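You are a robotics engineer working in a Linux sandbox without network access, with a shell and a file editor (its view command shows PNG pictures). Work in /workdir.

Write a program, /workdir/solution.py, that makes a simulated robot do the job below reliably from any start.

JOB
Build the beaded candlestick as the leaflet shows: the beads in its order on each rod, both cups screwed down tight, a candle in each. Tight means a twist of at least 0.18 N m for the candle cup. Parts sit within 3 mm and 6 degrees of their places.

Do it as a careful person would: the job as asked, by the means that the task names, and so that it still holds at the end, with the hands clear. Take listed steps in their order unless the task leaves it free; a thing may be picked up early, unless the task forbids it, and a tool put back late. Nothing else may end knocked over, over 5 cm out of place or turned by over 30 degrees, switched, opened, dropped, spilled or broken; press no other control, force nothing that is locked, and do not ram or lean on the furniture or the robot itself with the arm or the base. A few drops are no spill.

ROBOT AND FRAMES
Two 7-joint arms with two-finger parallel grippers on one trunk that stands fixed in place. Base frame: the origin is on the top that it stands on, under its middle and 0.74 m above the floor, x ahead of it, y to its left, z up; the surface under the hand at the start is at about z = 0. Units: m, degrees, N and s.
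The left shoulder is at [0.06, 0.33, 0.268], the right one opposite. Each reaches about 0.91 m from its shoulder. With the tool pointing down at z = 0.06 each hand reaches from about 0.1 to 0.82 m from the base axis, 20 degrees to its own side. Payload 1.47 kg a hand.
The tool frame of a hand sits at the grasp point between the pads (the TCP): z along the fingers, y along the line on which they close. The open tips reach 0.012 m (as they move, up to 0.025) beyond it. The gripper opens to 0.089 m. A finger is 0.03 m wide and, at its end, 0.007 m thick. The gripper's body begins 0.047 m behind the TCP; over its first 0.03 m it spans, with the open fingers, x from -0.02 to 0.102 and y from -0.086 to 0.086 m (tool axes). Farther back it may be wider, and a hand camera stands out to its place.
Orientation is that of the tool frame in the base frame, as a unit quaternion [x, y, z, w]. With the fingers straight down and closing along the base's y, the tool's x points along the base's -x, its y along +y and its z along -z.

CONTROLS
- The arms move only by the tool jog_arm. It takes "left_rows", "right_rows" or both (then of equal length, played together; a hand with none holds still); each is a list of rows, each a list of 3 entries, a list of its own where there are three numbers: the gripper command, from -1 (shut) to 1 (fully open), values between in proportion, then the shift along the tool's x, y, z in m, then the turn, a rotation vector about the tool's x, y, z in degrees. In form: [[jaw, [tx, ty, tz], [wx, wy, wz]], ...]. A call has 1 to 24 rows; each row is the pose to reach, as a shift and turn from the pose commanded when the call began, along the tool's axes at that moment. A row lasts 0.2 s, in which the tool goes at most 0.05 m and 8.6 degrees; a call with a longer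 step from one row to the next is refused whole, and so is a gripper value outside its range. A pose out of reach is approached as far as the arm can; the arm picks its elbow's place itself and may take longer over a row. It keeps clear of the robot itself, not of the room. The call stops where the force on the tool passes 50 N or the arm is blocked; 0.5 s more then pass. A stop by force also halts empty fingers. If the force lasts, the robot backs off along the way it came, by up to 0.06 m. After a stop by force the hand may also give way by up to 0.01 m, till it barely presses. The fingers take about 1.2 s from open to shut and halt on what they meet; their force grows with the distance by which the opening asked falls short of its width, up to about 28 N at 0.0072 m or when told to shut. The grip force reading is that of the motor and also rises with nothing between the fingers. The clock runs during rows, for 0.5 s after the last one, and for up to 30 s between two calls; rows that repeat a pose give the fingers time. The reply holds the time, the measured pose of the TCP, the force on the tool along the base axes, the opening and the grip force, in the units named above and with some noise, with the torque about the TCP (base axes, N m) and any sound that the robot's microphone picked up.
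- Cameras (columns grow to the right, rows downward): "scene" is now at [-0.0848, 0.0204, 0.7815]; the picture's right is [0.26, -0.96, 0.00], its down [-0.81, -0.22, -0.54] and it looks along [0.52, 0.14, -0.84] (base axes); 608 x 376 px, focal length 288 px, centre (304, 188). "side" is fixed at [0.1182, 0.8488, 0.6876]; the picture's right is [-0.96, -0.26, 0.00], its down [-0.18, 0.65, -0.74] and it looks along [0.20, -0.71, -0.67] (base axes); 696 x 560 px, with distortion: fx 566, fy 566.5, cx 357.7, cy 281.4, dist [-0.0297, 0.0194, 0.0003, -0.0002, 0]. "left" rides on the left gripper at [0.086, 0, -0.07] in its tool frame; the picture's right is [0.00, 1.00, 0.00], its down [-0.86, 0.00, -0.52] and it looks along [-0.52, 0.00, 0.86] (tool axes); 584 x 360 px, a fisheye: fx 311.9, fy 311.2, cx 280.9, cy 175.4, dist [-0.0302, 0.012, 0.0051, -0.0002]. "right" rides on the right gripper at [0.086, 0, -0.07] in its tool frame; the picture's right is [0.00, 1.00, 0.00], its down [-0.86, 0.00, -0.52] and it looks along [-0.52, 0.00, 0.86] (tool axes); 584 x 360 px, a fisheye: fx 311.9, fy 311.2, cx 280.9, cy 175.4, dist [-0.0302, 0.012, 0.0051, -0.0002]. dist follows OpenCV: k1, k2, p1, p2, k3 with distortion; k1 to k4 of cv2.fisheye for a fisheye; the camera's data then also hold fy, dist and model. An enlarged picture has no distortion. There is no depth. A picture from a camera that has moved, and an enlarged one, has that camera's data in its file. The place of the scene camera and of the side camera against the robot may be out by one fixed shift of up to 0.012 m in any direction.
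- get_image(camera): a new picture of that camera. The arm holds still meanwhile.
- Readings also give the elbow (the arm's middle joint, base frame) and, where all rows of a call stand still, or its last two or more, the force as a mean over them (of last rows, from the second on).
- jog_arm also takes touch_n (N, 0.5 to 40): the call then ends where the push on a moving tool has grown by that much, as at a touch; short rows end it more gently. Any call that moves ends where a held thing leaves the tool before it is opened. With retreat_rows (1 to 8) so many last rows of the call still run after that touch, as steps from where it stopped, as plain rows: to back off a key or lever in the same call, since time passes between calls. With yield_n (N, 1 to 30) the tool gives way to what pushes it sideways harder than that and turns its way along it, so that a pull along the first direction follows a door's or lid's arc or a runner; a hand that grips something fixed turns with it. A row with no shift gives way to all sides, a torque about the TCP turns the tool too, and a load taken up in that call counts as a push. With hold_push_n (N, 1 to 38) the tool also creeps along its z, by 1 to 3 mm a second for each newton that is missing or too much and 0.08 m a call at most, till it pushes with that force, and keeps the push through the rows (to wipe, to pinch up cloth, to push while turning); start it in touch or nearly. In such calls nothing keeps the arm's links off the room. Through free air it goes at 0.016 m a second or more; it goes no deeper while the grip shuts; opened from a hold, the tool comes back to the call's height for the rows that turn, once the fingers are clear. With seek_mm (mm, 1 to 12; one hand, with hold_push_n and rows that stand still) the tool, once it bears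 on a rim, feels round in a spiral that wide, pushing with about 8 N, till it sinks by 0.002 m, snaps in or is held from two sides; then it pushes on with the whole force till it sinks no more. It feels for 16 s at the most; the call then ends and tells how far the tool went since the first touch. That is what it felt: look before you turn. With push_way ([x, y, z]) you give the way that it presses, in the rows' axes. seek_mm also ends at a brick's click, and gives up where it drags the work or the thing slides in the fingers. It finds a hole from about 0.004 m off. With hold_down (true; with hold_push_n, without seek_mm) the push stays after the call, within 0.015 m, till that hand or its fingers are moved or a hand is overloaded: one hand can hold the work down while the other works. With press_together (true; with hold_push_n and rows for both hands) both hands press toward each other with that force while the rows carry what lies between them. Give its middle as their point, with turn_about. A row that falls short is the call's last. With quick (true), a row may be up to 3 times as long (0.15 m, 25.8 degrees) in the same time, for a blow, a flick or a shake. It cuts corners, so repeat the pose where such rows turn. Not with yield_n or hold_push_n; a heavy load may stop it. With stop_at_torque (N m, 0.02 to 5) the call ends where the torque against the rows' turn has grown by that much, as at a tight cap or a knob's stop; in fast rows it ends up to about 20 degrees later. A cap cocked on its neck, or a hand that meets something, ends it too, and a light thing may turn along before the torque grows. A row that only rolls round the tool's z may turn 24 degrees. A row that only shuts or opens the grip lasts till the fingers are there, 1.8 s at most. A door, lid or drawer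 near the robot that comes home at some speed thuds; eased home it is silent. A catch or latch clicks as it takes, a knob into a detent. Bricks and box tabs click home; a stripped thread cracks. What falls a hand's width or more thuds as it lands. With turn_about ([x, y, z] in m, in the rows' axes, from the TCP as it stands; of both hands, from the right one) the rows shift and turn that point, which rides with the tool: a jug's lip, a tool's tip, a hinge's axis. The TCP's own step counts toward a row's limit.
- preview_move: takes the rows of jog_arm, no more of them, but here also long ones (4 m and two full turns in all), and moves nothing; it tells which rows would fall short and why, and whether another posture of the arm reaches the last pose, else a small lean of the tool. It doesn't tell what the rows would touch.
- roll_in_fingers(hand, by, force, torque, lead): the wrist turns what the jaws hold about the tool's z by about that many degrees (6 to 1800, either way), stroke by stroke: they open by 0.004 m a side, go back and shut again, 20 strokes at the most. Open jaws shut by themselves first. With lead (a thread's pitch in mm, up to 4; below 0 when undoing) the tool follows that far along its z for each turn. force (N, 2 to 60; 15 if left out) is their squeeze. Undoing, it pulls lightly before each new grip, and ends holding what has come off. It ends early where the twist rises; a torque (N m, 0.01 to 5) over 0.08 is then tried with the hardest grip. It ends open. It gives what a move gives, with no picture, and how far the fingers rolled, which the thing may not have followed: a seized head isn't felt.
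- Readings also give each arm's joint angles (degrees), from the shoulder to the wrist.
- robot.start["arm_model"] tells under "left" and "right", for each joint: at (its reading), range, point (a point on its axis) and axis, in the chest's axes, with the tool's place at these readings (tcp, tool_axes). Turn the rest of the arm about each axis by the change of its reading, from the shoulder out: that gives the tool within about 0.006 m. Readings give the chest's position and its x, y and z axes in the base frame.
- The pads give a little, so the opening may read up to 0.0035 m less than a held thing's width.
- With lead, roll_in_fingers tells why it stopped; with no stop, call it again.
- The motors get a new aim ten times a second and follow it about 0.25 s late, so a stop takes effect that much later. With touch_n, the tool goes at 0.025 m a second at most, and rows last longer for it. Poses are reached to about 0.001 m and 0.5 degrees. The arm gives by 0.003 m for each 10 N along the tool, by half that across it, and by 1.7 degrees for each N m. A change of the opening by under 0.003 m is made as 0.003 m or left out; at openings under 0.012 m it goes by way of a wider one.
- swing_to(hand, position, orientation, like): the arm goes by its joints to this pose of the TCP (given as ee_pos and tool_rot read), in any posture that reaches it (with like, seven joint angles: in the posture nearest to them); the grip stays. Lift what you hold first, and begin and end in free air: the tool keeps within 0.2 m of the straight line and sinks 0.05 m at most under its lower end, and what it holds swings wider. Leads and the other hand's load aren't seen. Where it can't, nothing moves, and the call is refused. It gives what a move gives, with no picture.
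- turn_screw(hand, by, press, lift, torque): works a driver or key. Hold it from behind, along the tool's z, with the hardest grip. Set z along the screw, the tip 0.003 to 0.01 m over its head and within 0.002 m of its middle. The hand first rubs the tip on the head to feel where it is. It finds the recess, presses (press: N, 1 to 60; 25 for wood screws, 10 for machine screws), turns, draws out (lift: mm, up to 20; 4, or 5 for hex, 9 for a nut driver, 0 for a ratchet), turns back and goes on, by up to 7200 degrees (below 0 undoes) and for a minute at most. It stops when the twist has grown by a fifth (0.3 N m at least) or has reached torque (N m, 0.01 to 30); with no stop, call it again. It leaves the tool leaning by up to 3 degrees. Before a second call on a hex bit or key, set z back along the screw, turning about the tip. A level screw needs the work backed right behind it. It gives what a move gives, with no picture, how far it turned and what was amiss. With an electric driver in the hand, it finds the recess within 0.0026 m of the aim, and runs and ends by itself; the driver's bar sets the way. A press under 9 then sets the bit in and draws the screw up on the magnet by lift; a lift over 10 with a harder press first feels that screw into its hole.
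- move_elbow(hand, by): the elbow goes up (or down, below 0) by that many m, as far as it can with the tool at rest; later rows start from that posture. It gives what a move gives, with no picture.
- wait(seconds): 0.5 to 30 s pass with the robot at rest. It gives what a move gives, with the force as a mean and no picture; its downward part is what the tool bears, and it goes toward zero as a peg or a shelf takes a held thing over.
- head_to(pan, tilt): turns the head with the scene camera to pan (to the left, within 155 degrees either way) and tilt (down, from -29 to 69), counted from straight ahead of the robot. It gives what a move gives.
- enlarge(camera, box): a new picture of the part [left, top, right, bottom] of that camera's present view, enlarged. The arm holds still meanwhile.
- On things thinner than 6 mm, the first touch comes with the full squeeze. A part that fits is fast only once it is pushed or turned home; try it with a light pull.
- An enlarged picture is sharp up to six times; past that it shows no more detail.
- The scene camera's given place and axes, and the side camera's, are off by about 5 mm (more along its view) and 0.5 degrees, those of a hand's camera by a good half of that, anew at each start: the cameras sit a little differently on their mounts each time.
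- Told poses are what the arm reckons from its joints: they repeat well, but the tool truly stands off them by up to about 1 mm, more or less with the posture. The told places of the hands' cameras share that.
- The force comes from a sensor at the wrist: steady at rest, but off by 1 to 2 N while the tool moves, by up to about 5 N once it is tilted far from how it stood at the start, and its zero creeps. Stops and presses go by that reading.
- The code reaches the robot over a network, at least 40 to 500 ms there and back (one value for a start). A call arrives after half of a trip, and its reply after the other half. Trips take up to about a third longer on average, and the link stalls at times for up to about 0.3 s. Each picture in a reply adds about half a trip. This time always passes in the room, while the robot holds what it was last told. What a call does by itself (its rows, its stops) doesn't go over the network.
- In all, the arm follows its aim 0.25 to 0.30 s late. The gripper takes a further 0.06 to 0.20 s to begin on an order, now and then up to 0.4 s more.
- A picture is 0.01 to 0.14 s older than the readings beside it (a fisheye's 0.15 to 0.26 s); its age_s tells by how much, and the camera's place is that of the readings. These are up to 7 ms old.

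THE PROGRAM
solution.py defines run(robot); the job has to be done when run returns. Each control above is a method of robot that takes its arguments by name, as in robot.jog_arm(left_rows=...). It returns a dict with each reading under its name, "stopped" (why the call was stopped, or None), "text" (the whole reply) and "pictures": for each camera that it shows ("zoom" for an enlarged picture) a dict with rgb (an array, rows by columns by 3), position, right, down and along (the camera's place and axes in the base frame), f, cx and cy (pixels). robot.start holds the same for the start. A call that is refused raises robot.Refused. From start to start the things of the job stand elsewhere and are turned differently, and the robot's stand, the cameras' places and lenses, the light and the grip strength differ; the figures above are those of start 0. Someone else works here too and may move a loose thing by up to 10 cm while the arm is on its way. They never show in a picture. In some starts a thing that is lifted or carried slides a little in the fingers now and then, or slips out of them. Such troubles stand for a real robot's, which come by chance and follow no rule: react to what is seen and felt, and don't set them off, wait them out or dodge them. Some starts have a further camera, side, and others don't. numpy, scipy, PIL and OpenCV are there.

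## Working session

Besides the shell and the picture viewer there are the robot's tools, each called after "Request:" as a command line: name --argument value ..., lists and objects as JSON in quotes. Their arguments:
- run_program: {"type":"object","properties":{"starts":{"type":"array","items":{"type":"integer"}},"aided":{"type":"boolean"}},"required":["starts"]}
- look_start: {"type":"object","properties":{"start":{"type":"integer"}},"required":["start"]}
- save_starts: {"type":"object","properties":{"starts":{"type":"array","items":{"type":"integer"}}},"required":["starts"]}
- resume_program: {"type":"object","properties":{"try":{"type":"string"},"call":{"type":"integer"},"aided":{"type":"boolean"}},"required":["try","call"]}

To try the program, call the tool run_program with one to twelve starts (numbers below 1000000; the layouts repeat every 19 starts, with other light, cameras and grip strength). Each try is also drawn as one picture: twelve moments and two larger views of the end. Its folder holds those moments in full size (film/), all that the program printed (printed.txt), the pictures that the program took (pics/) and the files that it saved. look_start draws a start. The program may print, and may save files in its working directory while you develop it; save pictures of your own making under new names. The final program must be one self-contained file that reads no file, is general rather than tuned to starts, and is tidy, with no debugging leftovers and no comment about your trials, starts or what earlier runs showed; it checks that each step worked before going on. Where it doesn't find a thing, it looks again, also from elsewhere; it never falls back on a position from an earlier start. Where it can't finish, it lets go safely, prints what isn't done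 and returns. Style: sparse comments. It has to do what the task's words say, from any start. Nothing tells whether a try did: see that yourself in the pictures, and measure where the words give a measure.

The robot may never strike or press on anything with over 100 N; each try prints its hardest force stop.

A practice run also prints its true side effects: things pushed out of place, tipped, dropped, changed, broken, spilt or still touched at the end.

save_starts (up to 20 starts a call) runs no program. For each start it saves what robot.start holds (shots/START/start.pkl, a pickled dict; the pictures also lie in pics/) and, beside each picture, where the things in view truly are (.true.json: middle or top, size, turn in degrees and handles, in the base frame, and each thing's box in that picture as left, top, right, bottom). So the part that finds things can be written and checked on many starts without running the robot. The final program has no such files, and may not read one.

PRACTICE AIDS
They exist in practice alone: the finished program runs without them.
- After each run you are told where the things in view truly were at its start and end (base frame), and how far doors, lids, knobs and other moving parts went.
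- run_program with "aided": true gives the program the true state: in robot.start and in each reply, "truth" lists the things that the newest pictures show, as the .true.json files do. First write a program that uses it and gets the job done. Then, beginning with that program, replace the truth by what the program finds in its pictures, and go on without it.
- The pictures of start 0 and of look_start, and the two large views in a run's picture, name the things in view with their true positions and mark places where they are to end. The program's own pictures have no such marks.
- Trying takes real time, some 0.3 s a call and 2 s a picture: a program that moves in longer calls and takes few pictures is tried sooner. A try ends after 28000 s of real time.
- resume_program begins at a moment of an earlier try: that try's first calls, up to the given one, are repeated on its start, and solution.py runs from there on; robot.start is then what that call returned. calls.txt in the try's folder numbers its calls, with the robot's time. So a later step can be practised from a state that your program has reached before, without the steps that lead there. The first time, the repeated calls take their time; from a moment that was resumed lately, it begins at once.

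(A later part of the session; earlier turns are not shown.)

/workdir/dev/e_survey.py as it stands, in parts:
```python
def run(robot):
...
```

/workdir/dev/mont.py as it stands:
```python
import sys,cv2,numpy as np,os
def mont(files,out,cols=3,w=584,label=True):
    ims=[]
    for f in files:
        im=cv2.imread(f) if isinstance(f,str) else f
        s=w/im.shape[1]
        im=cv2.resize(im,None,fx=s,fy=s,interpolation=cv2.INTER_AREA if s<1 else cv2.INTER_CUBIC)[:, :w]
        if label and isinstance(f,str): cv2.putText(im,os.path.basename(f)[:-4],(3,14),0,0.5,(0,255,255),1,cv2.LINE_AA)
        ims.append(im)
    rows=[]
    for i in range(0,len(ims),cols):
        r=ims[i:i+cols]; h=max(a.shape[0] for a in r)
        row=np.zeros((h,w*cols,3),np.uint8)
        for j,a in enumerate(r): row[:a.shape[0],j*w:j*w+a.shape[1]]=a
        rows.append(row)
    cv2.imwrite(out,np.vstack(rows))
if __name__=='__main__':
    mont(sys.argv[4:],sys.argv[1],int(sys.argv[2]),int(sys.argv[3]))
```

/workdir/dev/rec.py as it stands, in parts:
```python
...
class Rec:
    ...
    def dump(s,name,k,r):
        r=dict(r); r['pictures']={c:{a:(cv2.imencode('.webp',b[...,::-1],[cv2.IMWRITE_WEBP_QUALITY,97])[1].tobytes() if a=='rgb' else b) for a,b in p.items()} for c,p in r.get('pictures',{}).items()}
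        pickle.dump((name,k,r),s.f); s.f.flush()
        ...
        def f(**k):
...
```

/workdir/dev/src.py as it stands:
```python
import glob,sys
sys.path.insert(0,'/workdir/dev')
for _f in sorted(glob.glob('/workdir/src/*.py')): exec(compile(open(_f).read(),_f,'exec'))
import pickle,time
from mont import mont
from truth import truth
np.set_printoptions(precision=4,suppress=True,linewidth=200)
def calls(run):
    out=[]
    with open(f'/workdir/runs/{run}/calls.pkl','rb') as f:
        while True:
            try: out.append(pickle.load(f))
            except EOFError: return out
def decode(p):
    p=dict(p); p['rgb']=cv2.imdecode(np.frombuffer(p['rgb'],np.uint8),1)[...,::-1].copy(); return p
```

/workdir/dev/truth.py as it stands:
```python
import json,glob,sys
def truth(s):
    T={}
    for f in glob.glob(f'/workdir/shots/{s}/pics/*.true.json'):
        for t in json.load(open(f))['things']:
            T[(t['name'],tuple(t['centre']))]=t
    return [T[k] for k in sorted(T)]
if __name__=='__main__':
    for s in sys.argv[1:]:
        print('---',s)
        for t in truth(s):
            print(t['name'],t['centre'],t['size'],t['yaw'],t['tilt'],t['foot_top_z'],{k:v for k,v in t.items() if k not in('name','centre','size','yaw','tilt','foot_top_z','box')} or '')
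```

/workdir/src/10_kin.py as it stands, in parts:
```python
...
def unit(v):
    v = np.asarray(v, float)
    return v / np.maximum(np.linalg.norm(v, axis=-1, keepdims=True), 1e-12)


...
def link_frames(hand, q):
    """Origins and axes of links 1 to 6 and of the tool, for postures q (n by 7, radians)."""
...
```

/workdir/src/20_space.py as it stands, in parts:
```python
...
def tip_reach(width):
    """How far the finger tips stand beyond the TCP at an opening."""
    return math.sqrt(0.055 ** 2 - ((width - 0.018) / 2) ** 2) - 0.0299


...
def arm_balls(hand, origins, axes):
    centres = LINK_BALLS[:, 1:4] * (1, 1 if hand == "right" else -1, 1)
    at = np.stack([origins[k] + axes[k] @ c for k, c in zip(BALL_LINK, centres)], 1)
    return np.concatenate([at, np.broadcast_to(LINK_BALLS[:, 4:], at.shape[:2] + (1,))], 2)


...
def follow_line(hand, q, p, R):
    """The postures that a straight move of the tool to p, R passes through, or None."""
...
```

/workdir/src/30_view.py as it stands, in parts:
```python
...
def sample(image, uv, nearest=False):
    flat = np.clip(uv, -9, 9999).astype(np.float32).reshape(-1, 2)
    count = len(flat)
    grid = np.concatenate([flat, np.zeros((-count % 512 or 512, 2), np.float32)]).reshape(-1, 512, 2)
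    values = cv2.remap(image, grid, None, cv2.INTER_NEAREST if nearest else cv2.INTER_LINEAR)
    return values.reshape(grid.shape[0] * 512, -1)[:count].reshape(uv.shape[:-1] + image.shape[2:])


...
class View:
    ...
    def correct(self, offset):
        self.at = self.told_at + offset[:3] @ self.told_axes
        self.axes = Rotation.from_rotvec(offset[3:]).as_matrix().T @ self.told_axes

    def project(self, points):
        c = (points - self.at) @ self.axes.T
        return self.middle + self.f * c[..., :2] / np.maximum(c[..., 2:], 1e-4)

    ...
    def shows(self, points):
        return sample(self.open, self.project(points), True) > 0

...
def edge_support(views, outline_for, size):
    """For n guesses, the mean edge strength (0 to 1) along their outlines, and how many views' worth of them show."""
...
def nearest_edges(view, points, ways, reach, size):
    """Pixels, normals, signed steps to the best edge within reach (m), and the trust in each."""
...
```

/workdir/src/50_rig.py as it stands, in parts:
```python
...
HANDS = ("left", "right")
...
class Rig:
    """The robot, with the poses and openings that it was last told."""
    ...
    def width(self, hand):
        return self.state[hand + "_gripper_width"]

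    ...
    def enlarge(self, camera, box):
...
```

```bash
cd /workdir
cat >> dev/src.py <<'EOF'
def views_of(run,offsets=None):
    """(call index, camera, box, View, state) for each enlarge of a recorded run."""
    class Fake:
        Refused=Exception
    C=calls(run); f=Fake(); f.start=C[0][2]; rig=Rig(f); out=[]
    if offsets: rig.offset.update(offsets)
    for i,(n,k,r) in enumerate(C):
        if 'left_ee_pos' in r: rig.state=r
        if n=='enlarge' and 'refused' not in r:
            f.enlarge=lambda **kk: {'pictures':{'zoom':decode(r['pictures']['zoom'])}}
            v=rig.enlarge(k['camera'],k['box']); v.index=i; v.box=k['box']; v.state=rig.state; out.append(v)
    return out
def ortho(views,x0,x1,y0,y1,res,z):
    X,Y=np.meshgrid(np.arange(x1,x0,-res),np.arange(y1,y0,-res),indexing='ij'); P=np.stack([X,Y,0*X+z],-1)
    best=np.full(X.shape,-1.); img=np.zeros(X.shape+(3,),np.uint8)
    for v in views:
        w=np.where(v.shows(P),unit(v.at-P)[...,2],-2); m=w>best; img[m]=sample(v.rgb,v.project(P))[m]; best=np.maximum(best,w)
    return img[...,::-1].copy()
EOF
grep -h -E "FAILED|astray|REFUSED|stopped|TEXT" runs/015*/log.txt | cut -c1-150; cat > dev/t.py <<'EOF'
from src import *
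ims=[]
for s in (0,3,4,5):
    V=[v for v in views_of(f'015_start{s}') if v.box[3]==205 and v.box[1]==0]
    ims.append(ortho(V,0.05,0.58,-0.42,0.70,0.00125,0.009))
mont(ims,'view/m1.png',2,ims[0].shape[1])
EOF
python3 dev/t.py
```

```text
[57 48s] stopped swing_to stopped (right hand): the arm was blocked (forearm on something outside); the commanded pose is now the measur
[57 48s] TEXT the right forearm leant on something, up to 76 N
[57 48s] the swing went astray: stopped (right hand): the arm was blocked (forearm on something outside); the commanded pose is now the measured one
[58 49s] TEXT the right forearm leant on something, up to 17 N
[52 43s] FAILED goto right 0
[5 5s] the swing went astray: None
```

```bash
cd /workdir; grep -l blocked runs/015*/log.txt; grep -l astray runs/015*/log.txt;  grep -l FAILED runs/015*/log.txt; cat > dev/t.py <<'EOF'
from src import *
import re
for s in range(10):
  run=f'015_start{s}'; log=open(f'runs/{run}/log.txt').read()
  if 'astray' not in log: continue
  print(log[:900]); bad=[int(l[1:].split()[0]) for l in log.split('\n') if 'astray' in l]
  prev=None
  for i,(n,k,r) in enumerate(calls(run)):
    if n=='swing_to' and any(-2<=i-b<=1 for b in bad):
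        h=k['hand']
        print(i,h,'from',prev[h+'_joint angles'],'\n   like',np.round(k['like'],1),np.round(k['position'],3),'\n   got ',r.get(h+'_joint angles',r.get('refused')),r.get(h+'_ee_pos'),round(r.get('t',0)-prev['t'],1))
        q=np.radians(np.linspace(prev[h+'_joint angles'],k['like'],6)); b=arm_balls(h,*link_frames(h,q)); print('   min y planned',(b[...,1]-b[...,3]).min(1))
        b=arm_balls(h,*link_frames(h,np.radians([r[h+'_joint angles']])))[0]; j=(b[:,1]-b[:,3]).argmin(); print('   got min y',b[j,1]-b[j,3],j,b[j])
    if 'left_ee_pos' in r: prev=r
EOF
python3 dev/t.py
```

```text
runs/015_start1/log.txt
runs/015_start1/log.txt
runs/015_start8/log.txt
runs/015_start2/log.txt
[2 1s] room -0.4940000000000001 0.6440000000000001 (np.float64(0.43200000000000016), np.float64(-0.03900000000000012), np.float64(0.3789999999999999)) True
[57 48s] stopped swing_to stopped (right hand): the arm was blocked (forearm on something outside); the commanded pose is now the measur
[57 48s] TEXT the right forearm leant on something, up to 76 N
[57 48s] the swing went astray: stopped (right hand): the arm was blocked (forearm on something outside); the commanded pose is now the measured one
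[58 49s] TEXT the right forearm leant on something, up to 17 N

55 right from [-37.9, -43.4, 30.8, 133.5, 9.5, 90.7, -66.1] 
   like [ -54.4  -43.8   24.3  132.6   29.5   98.1 -126. ] [ 0.33  -0.344  0.329] 
   got  [-49.1, -42.6, 21.2, 133.1, 27.5, 96.3, -123.4] [0.33, -0.3436, 0.3284] 1.9
   min y planned [-0.382  -0.3934 -0.4113 -0.4281 -0.4439 -0.4611]
   got min y -0.4623272806030425 18 [ 0.2328 -0.4193  0.5636  0.043 ]
57 right from [-49.1, -42.6, 21.2, 133.1, 27.5, 96.3, -123.4] 
   like [ -20.7  -99.9   24.7  172.2   17.2   40.7 -166. ] [ 0.334 -0.355  0.402] 
   got  [9.9, -57.7, -3.7, 136.9, -32.7, 67.0, -100.8] [0.3706, -0.4061, 0.4708] 3.4
   min y planned [-0.4623 -0.4164 -0.3838 -0.382  -0.382  -0.382 ]
   got min y -0.47708828747550275 11 [-0.1352 -0.4311  0.5085  0.046 ]
58 right from [9.9, -57.7, -3.7, 136.9, -32.7, 67.0, -100.8] 
   like [ -35.2  -70.7   32.9  135.1    0.3  116.9 -137. ] [ 0.168 -0.314  0.362] 
   got  [-29.5, -67.5, 31.4, 135.2, -1.2, 116.9, -131.6] [0.1682, -0.3143, 0.3624] 2.6
   min y planned [-0.4771 -0.4332 -0.3847 -0.382  -0.382  -0.382 ]
   got min y -0.382 1 [ 0.06  -0.33   0.268  0.052]
[2 2s] room -0.4900000000000001 0.7380000000000002 (np.float64(0.5200000000000002), np.float64(0.006999999999999881), np.float64(0.4249999999999999)) True
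[5 5s] the swing went astray: None

3 right from [49.7, -13.9, -23.4, 124.9, -5.8, 67.9, -150.8] 
   like [  29.1    0.6    8.   139.4  -49.9   76.1 -131. ] [ 0.41  -0.278  0.154] 
   got  [34.6, 0.5, 2.4, 139.5, -49.7, 76.0, -130.8] [0.4098, -0.2778, 0.1539] 3.6
   min y planned [-0.4519 -0.4353 -0.4199 -0.4059 -0.3934 -0.3828]
   got min y -0.3828857607848525 10 [ 0.1341 -0.3369  0.5605  0.046 ]
4 right from [34.6, 0.5, 2.4, 139.5, -49.7, 76.0, -130.8] 
   like [  21.7  -28.6   22.4  134.8  -68.7   63.2 -135.7] [ 0.467 -0.165  0.43 ] 
   got  [21.9, -28.4, 22.2, 134.7, -68.8, 63.4, -135.7] [0.4668, -0.1642, 0.4306] 1.8
   min y planned [-0.3829 -0.3971 -0.4091 -0.4188 -0.4258 -0.4302]
   got min y -0.43037974446325444 10 [-0.0043 -0.3844  0.5578  0.046 ]
5 right from [21.9, -28.4, 22.2, 134.7, -68.8, 63.4, -135.7] 
   like [  14.3  -57.7   36.8  130.2  -87.5   50.2 -140.4] [ 0.282 -0.065  0.688] 
   got  [26.8, -50.8, 33.9, 130.2, -93.9, 61.3, -140.7] [0.2807, -0.0653, 0.6893] 1.7
   min y planned [-0.4304 -0.4352 -0.4382 -0.4393 -0.4385 -0.4359]
   got min y -0.46891755991660433 10 [-0.0968 -0.4229  0.5086  0.046 ]
6 right from [26.8, -50.8, 33.9, 130.2, -93.9, 61.3, -140.7] 
   like [  20.8  -49.4   35.6  145.1  -83.    61.9 -152.7] [ 0.366 -0.122  0.525] 
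   got  [20.9, -49.2, 35.7, 145.1, -83.3, 62.4, -152.3] [0.3662, -0.1224, 0.5246] 1.6
   min y planned [-0.4689 -0.4647 -0.4605 -0.4563 -0.4522 -0.448 ]
   got min y -0.447697478789649 10 [-0.0998 -0.4017  0.5138  0.046 ]
```

View /workdir/view/m1.png

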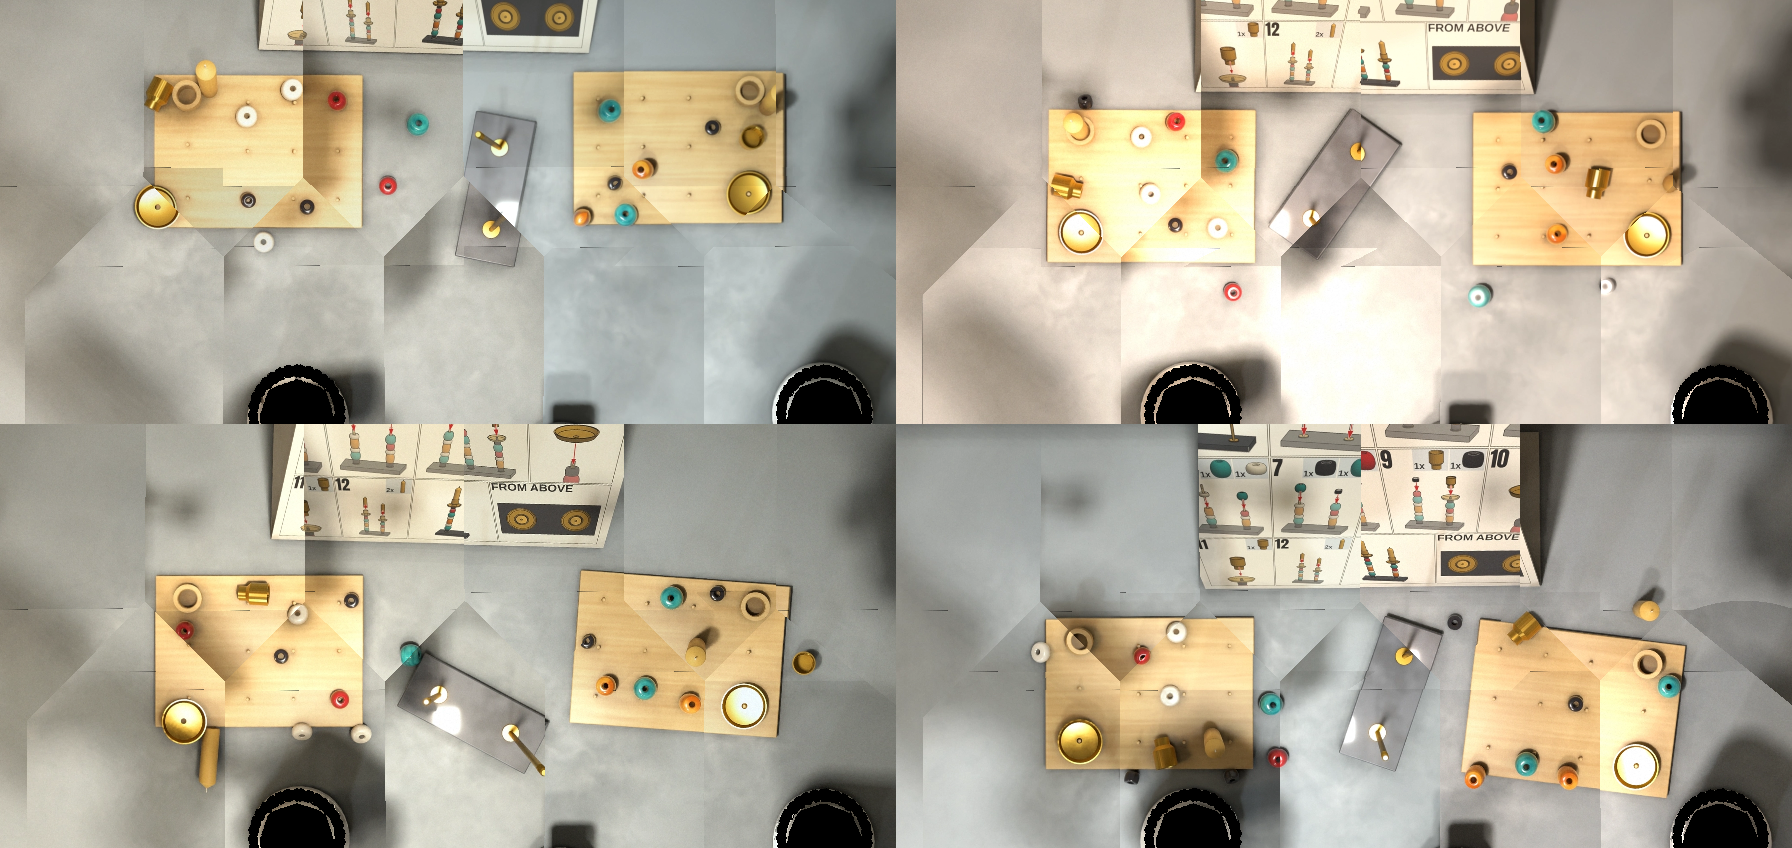

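```bash
cd /workdir; cat > dev/t.py <<'EOF'
from src import *
import os
rows=[]
for run in sorted(os.listdir('runs')):
  if not os.path.exists(f'runs/{run}/calls.pkl'): continue
  prev=None
  for i,(n,k,r) in enumerate(calls(run)):
    if n=='swing_to' and 'refused' not in r:
        h=k['hand']; q=np.radians([k['like'],r[h+'_joint angles']]); e=link_frames(h,q)[0][2]
        rows.append((np.linalg.norm(e[0]-e[1])*1000,run,i,h[0],np.round(k['like']),np.round(np.degrees(q[1]-q[0])),np.round(k['position'],2)))
d=np.array([r[0] for r in rows]); print(len(d),np.percentile(d,[25,50,75,90,95,99]))
for r in sorted(rows,key=lambda r:-r[0])[:22]: print(round(r[0]),*r[1:])
# jog: elbow vs min-norm
errs=[]
for run in ('010_start0','014_start0'):
  prev=None
  for i,(n,k,r) in enumerate(calls(run)):
    if n=='jog_arm':
        h='left' if 'left_rows' in k else 'right'
        p=np.array(r[h+'_ee_pos']); d=np.linalg.norm(p-prev[h+'_ee_pos'])
        if d>0.06:
            path=follow_line(h,np.radians(prev[h+'_joint angles']),p,Rotation.from_quat(r[h+'_tool_rot']).as_matrix())
            e=link_frames(h,np.array([path[-1],np.radians(r[h+'_joint angles'])]))[0][2]; errs.append((round(d*1000),round(np.linalg.norm(e[0]-e[1])*1000)))
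    if 'left_ee_pos' in r: prev=r
print(errs)
EOF
python3 dev/t.py
```

```text
282 [ 1.3354  2.5457  6.5113 12.0315 14.963  65.2206]
312 013_start0 3 l [  91.  -89.  -67.  177. -100.    4.  140.] [-44.  47.  41.  -1.  22. -59.   3.] [0.17 0.03 0.38]
269 015_start1 57 r [ -21. -100.   25.  172.   17.   41. -166.] [ 31.  42. -28. -35. -50.  26.  65.] [ 0.33 -0.36  0.4 ]
93 012_start0 16 l [  59.  -86.  -40.  144. -125.  -50.   66.] [-15.  12.  -2.   2.  13. -15. -12.] [0.14 0.24 0.59]
59 015_start8 5 r [  14.  -58.   37.  130.  -88.   50. -140.] [13.  7. -3. -0. -6. 11. -0.] [ 0.28 -0.07  0.69]
31 015_start1 58 r [ -35.  -71.   33.  135.    0.  117. -137.] [ 6.  3. -1.  0. -2.  0.  5.] [ 0.17 -0.31  0.36]
24 015_start5 59 r [ -32.  -58.   57.  152.  -34.  104. -148.] [ 3.  4. -2. -1. -2.  3.  3.] [ 0.2  -0.41  0.37]
24 015_start6 56 r [ -44.  -53.   16.  122.   14.  109. -150.] [ 6.  1. -2.  0. -2. -1.  4.] [ 0.26 -0.35  0.42]
24 015_start8 59 r [ -38.  -66.   13.  136.   -0.   87. -150.] [ 5.  1. -2. -0. -3.  0.  4.] [ 0.26 -0.42  0.42]
23 015_start7 60 r [ -38.  -66.   13.  136.   -0.   87. -150.] [ 5.  1. -2.  0. -3. -0.  4.] [ 0.26 -0.42  0.42]
22 015_start0 55 r [ -38.  -66.   13.  136.   -0.   87. -150.] [ 5.  1. -1.  0. -3.  0.  4.] [ 0.26 -0.42  0.42]
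19 015_start1 55 r [ -54.  -44.   24.  133.   29.   98. -126.] [ 5.  1. -3.  0. -2. -2.  3.] [ 0.33 -0.34  0.33]
17 009_start0 2 r [ -29.  -54.   -2.  125.   -1.  109. -150.] [ 4. -0. -2.  0. -1. -0.  3.] [ 0.2  -0.42  0.42]
17 008_start1 56 r [ -16.  -73.    4.  138.  -14.   97. -138.] [ 4.  0. -1. -0. -2.  1.  2.] [ 0.2  -0.42  0.42]
17 010_start0 2 r [ -29.  -54.   -2.  125.   -1.  109. -150.] [ 4. -0. -2.  0. -1. -0.  3.] [ 0.2  -0.42  0.42]
15 015_start0 53 r [ -43.  -41.   17.  133.   25.   94. -120.] [ 5.  1. -3.  0. -2. -1.  2.] [ 0.33 -0.34  0.33]
15 010_start0 1 r [ -23.  -44.   11.  124.   18.   94. -146.] [ 4.  1. -2.  0. -2. -1.  2.] [ 0.33 -0.3   0.41]
14 015_start3 3 r [ -22.  -45.   11.  124.   17.   95. -146.] [ 4.  1. -2.  0. -2. -1.  2.] [ 0.33 -0.3   0.41]
14 015_start2 41 r [ -5. -57.  24. 148.  36.  85. -84.] [ 3.  1. -2.  0. -2. -2.  2.] [ 0.26 -0.14  0.29]
14 015_start1 54 r [-42. -45.  33. 133.  11.  91. -69.] [ 4.  1. -2.  0. -2. -0.  3.] [ 0.33 -0.34  0.31]
14 009_start0 1 r [ -23.  -44.   11.  124.   18.   94. -146.] [ 4.  0. -2.  0. -2. -1.  2.] [ 0.33 -0.3   0.41]
14 015_start3 4 r [ -29.  -54.   -2.  125.   -1.  109. -150.] [ 3. -0. -1. -0. -1.  0.  2.] [ 0.2  -0.42  0.42]
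14 015_start9 54 r [ -33.  -47.    9.  139.   23.   91. -102.] [ 4.  0. -2.  0. -1. -1.  2.] [ 0.31 -0.34  0.33]
[(82, 1), (115, 3), (104, 3), (83, 0), (112, 2), (74, 13), (123, 3), (91, 1), (92, 0), (123, 1), (74, 0), (127, 1), (92, 2), (123, 1), (60, 2), (114, 0), (82, 0), (114, 1), (90, 0), (85, 1), (118, 1), (66, 1), (68, 0), (100, 3), (80, 0), (85, 0), (185, 2), (98, 1)]
```

```bash
cd /workdir
cat > dev/fing.py <<'EOF'
from src import *
from scipy.optimize import least_squares
names='p1 a c3z b t1 t2 L r0'.split()
d0=np.array([0.001,0.015,0.0008,0.016,0.007,0.0135,0.040,0.0])
def edges(d):
    p1,a,c3z,b,t1,t2,L,r0=d
    return np.array([[(-0.011,0,-p1),(0.011,0,-p1)],[(-a,0,-0.006),(-a,0,-0.035)],[(0.015,0.003,-c3z),(0.015,0.006,-c3z)],
      [(b,t1,-0.004),(b,t1,-0.010)],[(0.009,t2,-0.014),(0.009,t2,-0.027)],[(-0.014,0.0008,-L),(-0.014,0.0018,-L)]])
cnt=[16,20,8,8,10,3]
def model(d,w):
    P=[];W=[]
    for s in(1,-1):
        for (a,b),n in zip(edges(d),cnt):
            P.append((np.linspace(a,b,n)+(0,w/2,tip_reach(w)))*(1,s,1)); W.append(np.tile(unit(b-a)*(1,s,1),(n,1)))
    return np.vstack(P),np.vstack(W)
cams=[]
for s in range(10):
    V=views_of(f'015_start{s}')
    for h in HANDS:
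        vs=[v for v in V if v.camera==h][:3]
        for v in vs: v.open[:]=1; v.w=v.state[h+'_gripper_width']; v.tool_at,v.tool_axes=np.array(v.state[h+'_ee_pos']),Rotation.from_quat(v.state[h+'_tool_rot']).as_matrix()
        cams.append(vs)
pickle.dump(cams,open('/tmp/cams.pkl','wb'))
def world(v,d,dw=0):
    P,W=model(d,v.w+dw); return v.tool_at+P@v.tool_axes.T,W@v.tool_axes.T
offs=[]
for vs in cams:
    g=np.mgrid[-0.007:0.0071:0.0007,-0.007:0.0071:0.0007,-0.006:0.0061:0.002].reshape(3,-1).T
    sc,_=edge_support(vs,lambda v:(world(v,d0)[0]-(g@v.axes)[:,None],world(v,d0)[1]),0.0005)
    offs.append(np.r_[g[sc.argmax()],0,0,0,0,0]); print(offs[-1][:3],sc.max())
    for v in vs: v.cache={}
offs=np.array(offs); d=d0.copy()
for reach in (0.0015,0.0008,0.0004,0.0003):
    obs=[]
    for vs,o in zip(cams,offs):
        for v in vs:
            v.correct(o[:6]); P,W=world(v,d,o[6+(v.w<0.05)]); uv,n,st,tr=nearest_edges(v,P,W,reach,reach/4); obs.append((uv+n*st[:,None],n,tr>0.5)); v.cache={}
    def res(x):
        d=x[:8]*1e-3; O=x[8:].reshape(-1,8)*1e-3; R=[]; k=0
        for vs,o in zip(cams,O):
            for v in vs:
                v.correct(o[:6]); uv,n,ok=obs[k]; k+=1
                R.append(((v.project(world(v,d,o[6+(v.w<0.05)])[0])-uv)*n).sum(1)*ok/0.7)
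        return np.r_[np.concatenate(R),(O/[.002,.002,.002,.004,.004,.004,.0002,.0002]).ravel(),(d-d0)/0.002]
    r=least_squares(res,np.r_[d,offs.ravel()]*1e3,loss='soft_l1',max_nfev=8); d=r.x[:8]*1e-3; offs=r.x[8:].reshape(-1,8)*1e-3
    print(reach,dict(zip(names,np.round(d*1e3,2))),np.median(np.abs(r.fun[r.fun!=0]))*0.7)
print(np.round(offs*1e3,2)); print(offs.mean(0)*1e3,offs.std(0)*1e3)
R=r.fun[:len(obs)*130].reshape(len(cams),3,2,65); k=np.r_[0,np.cumsum(cnt)]
for i in range(6): print(i,[round(float(np.median((a:=R[:,j,sd,k[i]:k[i+1]])[a!=0])*0.7),2) for j,sd in((0,0),(1,1),(2,0),(2,1))])
ims=[]
for v in cams[3]:
    v.correct(offs[3][:6]); im=v.rgb[...,::-1].copy()
    for u in v.project(world(v,d)[0]): cv2.circle(im,tuple(np.round(u*8).astype(int)),12,(0,255,0),-1,cv2.LINE_AA,3)
    ims.append(im)
mont(ims,'view/m1.png',3,584)
EOF
time python3 dev/fing.py 2>&1 | tail -36
```

```text
[ 0.0007 -0.0014  0.    ] 0.8372571856476541
[-0.0014 -0.0021  0.004 ] 0.816192444920318
[-0.0014  0.0014  0.004 ] 0.8247464317726261
[ 0.     -0.0007  0.002 ] 0.8138476573537099
[ 0.     -0.0014  0.004 ] 0.8249444531964826
0.0015 {'p1': np.float64(0.89), 'a': np.float64(13.81), 'c3z': np.float64(0.17), 'b': np.float64(16.67), 't1': np.float64(6.84), 't2': np.float64(13.59), 'L': np.float64(39.97), 'r0': np.float64(0.0)} 0.5425074018123048
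0.0008 {'p1': np.float64(0.38), 'a': np.float64(13.57), 'c3z': np.float64(-0.83), 'b': np.float64(17.03), 't1': np.float64(6.94), 't2': np.float64(13.9), 'L': np.float64(39.48), 'r0': np.float64(-0.0)} 0.32613553360797165
0.0004 {'p1': np.float64(2.39), 'a': np.float64(13.58), 'c3z': np.float64(1.27), 'b': np.float64(16.97), 't1': np.float64(6.92), 't2': np.float64(13.88), 'L': np.float64(41.48), 'r0': np.float64(-0.0)} 0.21139680828808702
0.0003 {'p1': np.float64(2.38), 'a': np.float64(13.58), 'c3z': np.float64(1.22), 'b': np.float64(16.99), 't1': np.float64(6.94), 't2': np.float64(13.9), 'L': np.float64(41.48), 'r0': np.float64(-0.0)} 0.21550554965369548
[[ -3.23   0.43   2.62  -5.31   3.48  -1.81   0.35   0.29]
 [  1.74   1.44  -0.84  -4.77  -7.71   1.77   0.54   0.19]
 [  2.03   0.69  -8.28  -5.53   5.8    1.38   0.19  -0.1 ]
 [ -0.56  -0.67  -8.05 -12.63   4.51   1.02   0.34   0.04]
 [  2.2   -0.74  -3.73  -4.87  -2.68   0.09   0.47   0.34]
 [ -1.25  -1.54   1.33   0.11   5.06  -0.67   0.27   0.05]
 [  1.47  -0.38  -3.25   1.51   5.66  -5.69   0.31   0.46]
 [  1.27  -2.08   2.23  -0.27   3.44  -5.95   0.46   0.53]
 [  0.13   4.04  -1.93   0.57   4.81   0.04   0.23   0.04]
 [  0.64  -1.94   2.25  -7.69  -4.26   3.57   0.05   0.03]
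 [ -2.97  -2.85  -5.5   -1.58   2.45   1.97   0.63   0.1 ]
 [  3.1   -0.84   3.89  -1.37 -14.69   9.38   0.25   0.01]
 [ -1.82   1.23  -0.09  -2.26  -1.25  -8.46   0.3    0.16]
 [ -1.36   1.86  -2.39  -4.     8.83   0.5    0.13  -0.06]
 [  1.06   0.62   0.86  -7.18   9.3    4.38   0.3    0.13]
 [ -0.42  -1.2   -3.42   3.69   9.73   1.19   0.44   0.26]
 [ -1.92  -2.36   1.31  -3.49   3.62   4.32   0.25  -0.12]
 [ -0.89   0.68   2.21  -9.54  -0.32   3.05   0.31   0.34]
 [ -0.56  -0.84   0.76  -0.32   1.71  -1.25   0.2    0.16]
 [ -0.9   -1.28   0.96  -1.61   8.3    2.63   0.51   0.17]]
[-0.1125 -0.2873 -0.9531 -3.3272  2.2886  0.5731  0.3256  0.1506] [1.7136 1.6277 3.4225 3.8842 5.9422 3.9023 0.1411 0.1734]
0 [0.08, 0.05, -0.06, 0.04]
1 [-0.0, -0.02, 0.02, 0.1]
2 [-0.2, 0.33, 0.15, -0.35]
3 [-0.04, -0.05, 0.01, 0.01]
4 [-0.05, 0.08, 0.1, -0.05]
5 [0.1, -0.46, -1.42, 2.26]
real	1m37.128s
user	1m42.323s
sys	0m0.768s
```

```bash
cd /workdir; python3 - <<'EOF'
s=open('dev/fing.py').read()
a=s.index("    r=least_squares("); b=s.index("    print(reach,")
s=s[:a]+"""    x=np.r_[d,offs.ravel()]*1e3; m=len(obs)*130; owner=np.r_[np.repeat(np.arange(len(cams)),390),np.repeat(np.arange(len(cams)),8)]
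    for it in range(5):
        f=res(x); J=np.zeros((len(f),len(x)))
        for i in range(8):
            e=np.zeros(len(x)); e[i]=1e-3; J[:,i]=(res(x+e)-f)/1e-3
            e=np.zeros(len(x)); e[8+i::8]=1e-3; g=((res(x+e)-f)/1e-3)[:len(owner)]; J[np.arange(len(owner)),8+i+8*owner]=g
        w=np.ones(len(f)); w[:m]=0.25/(1+f[:m]**2)
        x=x-np.linalg.solve(J.T@(J*w[:,None]),J.T@(w*f))
    class r: fun=res(x)
    d=x[:8]*1e-3; offs=x[8:].reshape(-1,8)*1e-3
"""+s[b:]
s=s.replace("obs.append((uv+n*st[:,None],n,tr>0.5))","obs.append((uv+n*st[:,None],n,(tr>0.5)&(np.arange(130)%65<62)))")
s=s.replace("-0.006:0.0061:0.002","-0.010:0.0101:0.0025").replace("; print(offs[-1][:3],sc.max())","").replace("[.002,.002,.002,.004,.004,.004,.0002,.0002]","[.0017,.0017,.003,.004,.005,.004,.00015,.00015]")
s=s.replace("(0,w/2,tip_reach(w))","(0,w/2+d[7],tip_reach(w))").replace("dict(zip(names,np.round(d*1e3,2)))","names,np.round(d*1e3,2)")
s+="\npickle.dump(offs,open('dev/offs015.pkl','wb'))\n"
open('dev/fing.py','w').write(s)
EOF
time python3 dev/fing.py 2>&1 | grep -v Warn | tail -36
```

```text
  return _methods._mean(a, axis=axis, dtype=dtype,
  ret = ret.dtype.type(ret / rcount)
0.0015 ['p1', 'a', 'c3z', 'b', 't1', 't2', 'L', 'r0'] [ 1.64 13.55  0.55 16.97  6.9  13.83 40.    0.02] 0.21946031530863255
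0.0008 ['p1', 'a', 'c3z', 'b', 't1', 't2', 'L', 'r0'] [ 2.13 13.52  0.96 16.97  6.92 13.86 40.    0.01] 0.18701343965167644
0.0004 ['p1', 'a', 'c3z', 'b', 't1', 't2', 'L', 'r0'] [ 2.14 13.52  0.97 16.96  6.92 13.86 40.    0.01] 0.229420128156333
0.0003 ['p1', 'a', 'c3z', 'b', 't1', 't2', 'L', 'r0'] [ 2.14 13.52  0.96 16.97  6.92 13.86 40.    0.01] 0.232561953139273
[[-3.12  0.46  3.24 -3.89  2.68 -1.69  0.03  0.16]
 [ 1.56  1.5  -0.14 -3.06 -6.29  1.57  0.15  0.05]
 [ 2.11  0.83 -7.92 -3.32  5.    1.21  0.03 -0.14]
 [-0.52 -0.08 -7.6  -6.33  4.22  1.04  0.02 -0.06]
 [ 2.15 -0.6  -2.98 -2.9  -2.24  0.39  0.05  0.17]
 [-1.17 -1.64  1.95  0.09  4.49 -0.4  -0.   -0.05]
 [ 1.5  -0.59 -2.5   0.57  5.44 -5.53  0.01  0.31]
 [ 1.27 -2.19  3.14 -0.4   3.4  -6.    0.01  0.32]
 [ 0.11  3.72 -1.37 -1.26  5.01  0.14  0.05 -0.03]
 [ 0.51 -1.72  2.53 -4.54 -3.31  3.11 -0.08 -0.02]
 [-2.93 -2.83 -4.63 -0.71  2.2   1.89  0.18 -0.07]
 [ 2.47 -0.84  4.35 -0.03 -9.46  8.62  0.06 -0.05]
 [-1.73  1.14  0.48 -1.96 -1.77 -8.13  0.05  0.06]
 [-1.24  1.79 -1.94 -3.54  7.87  0.69 -0.04 -0.11]
 [ 1.14  0.8   1.35 -4.3   8.56  4.33  0.03  0.04]
 [-0.22 -1.5  -2.54  1.84  8.12  1.35  0.08  0.09]
 [-1.9  -2.23  1.75 -1.47  3.54  4.53  0.02 -0.2 ]
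 [-0.9   1.01  2.76 -4.95 -0.22  3.05 -0.03  0.22]
 [-0.51 -0.95  1.29 -0.31  1.29 -1.01 -0.02  0.07]
 [-0.82 -1.31  1.72 -0.91  7.61  2.63  0.13  0.02]]
[-0.1118 -0.2609 -0.3536 -2.0691  2.3069  0.5891  0.0361  0.038 ] [1.6233 1.6044 3.417  2.0911 4.7768 3.7441 0.0619 0.1374]
0 [0.09, 0.08, 0.01, 0.0]
1 [-0.02, -0.0, 0.04, 0.04]
2 [-0.46, 0.53, 0.32, -0.54]
3 [-0.02, -0.04, 0.03, 0.04]
4 [-0.1, 0.09, 0.13, -0.04]
5 [nan, nan, nan, nan]
real	0m21.156s
user	0m23.236s
sys	0m0.450s
```

```bash
cd /workdir
python3 - <<'EOF'
import cv2,numpy as np,sys
sys.path.insert(0,'dev'); from mont import mont
def g(f,b,gam=0.6):
    i=cv2.imread('runs/'+f+'_zoom.png')[b[1]:b[1]+b[2],b[0]:b[0]+b[2]]; return (255*(i/255.)**gam).astype(np.uint8)
mont([g('009_start0/pics/032',(190,110,250)),g('010_start0/pics/035',(150,200,290)),g('010_start0/pics/074',(180,195,250)),g('010_start0/pics/092',(170,190,280)),
 g('009_start0/pics/045',(190,140,230)),g('010_start0/pics/121',(160,50,260)),g('010_start0/pics/130',(80,130,420)),g('011_start0/pics/173',(110,70,420)),
 g('009_start0/pics/040',(170,140,280)),g('014_start0/pics/210',(130,40,440))],'view/m1.png',5,380)
EOF
```

```text
(no output)
```

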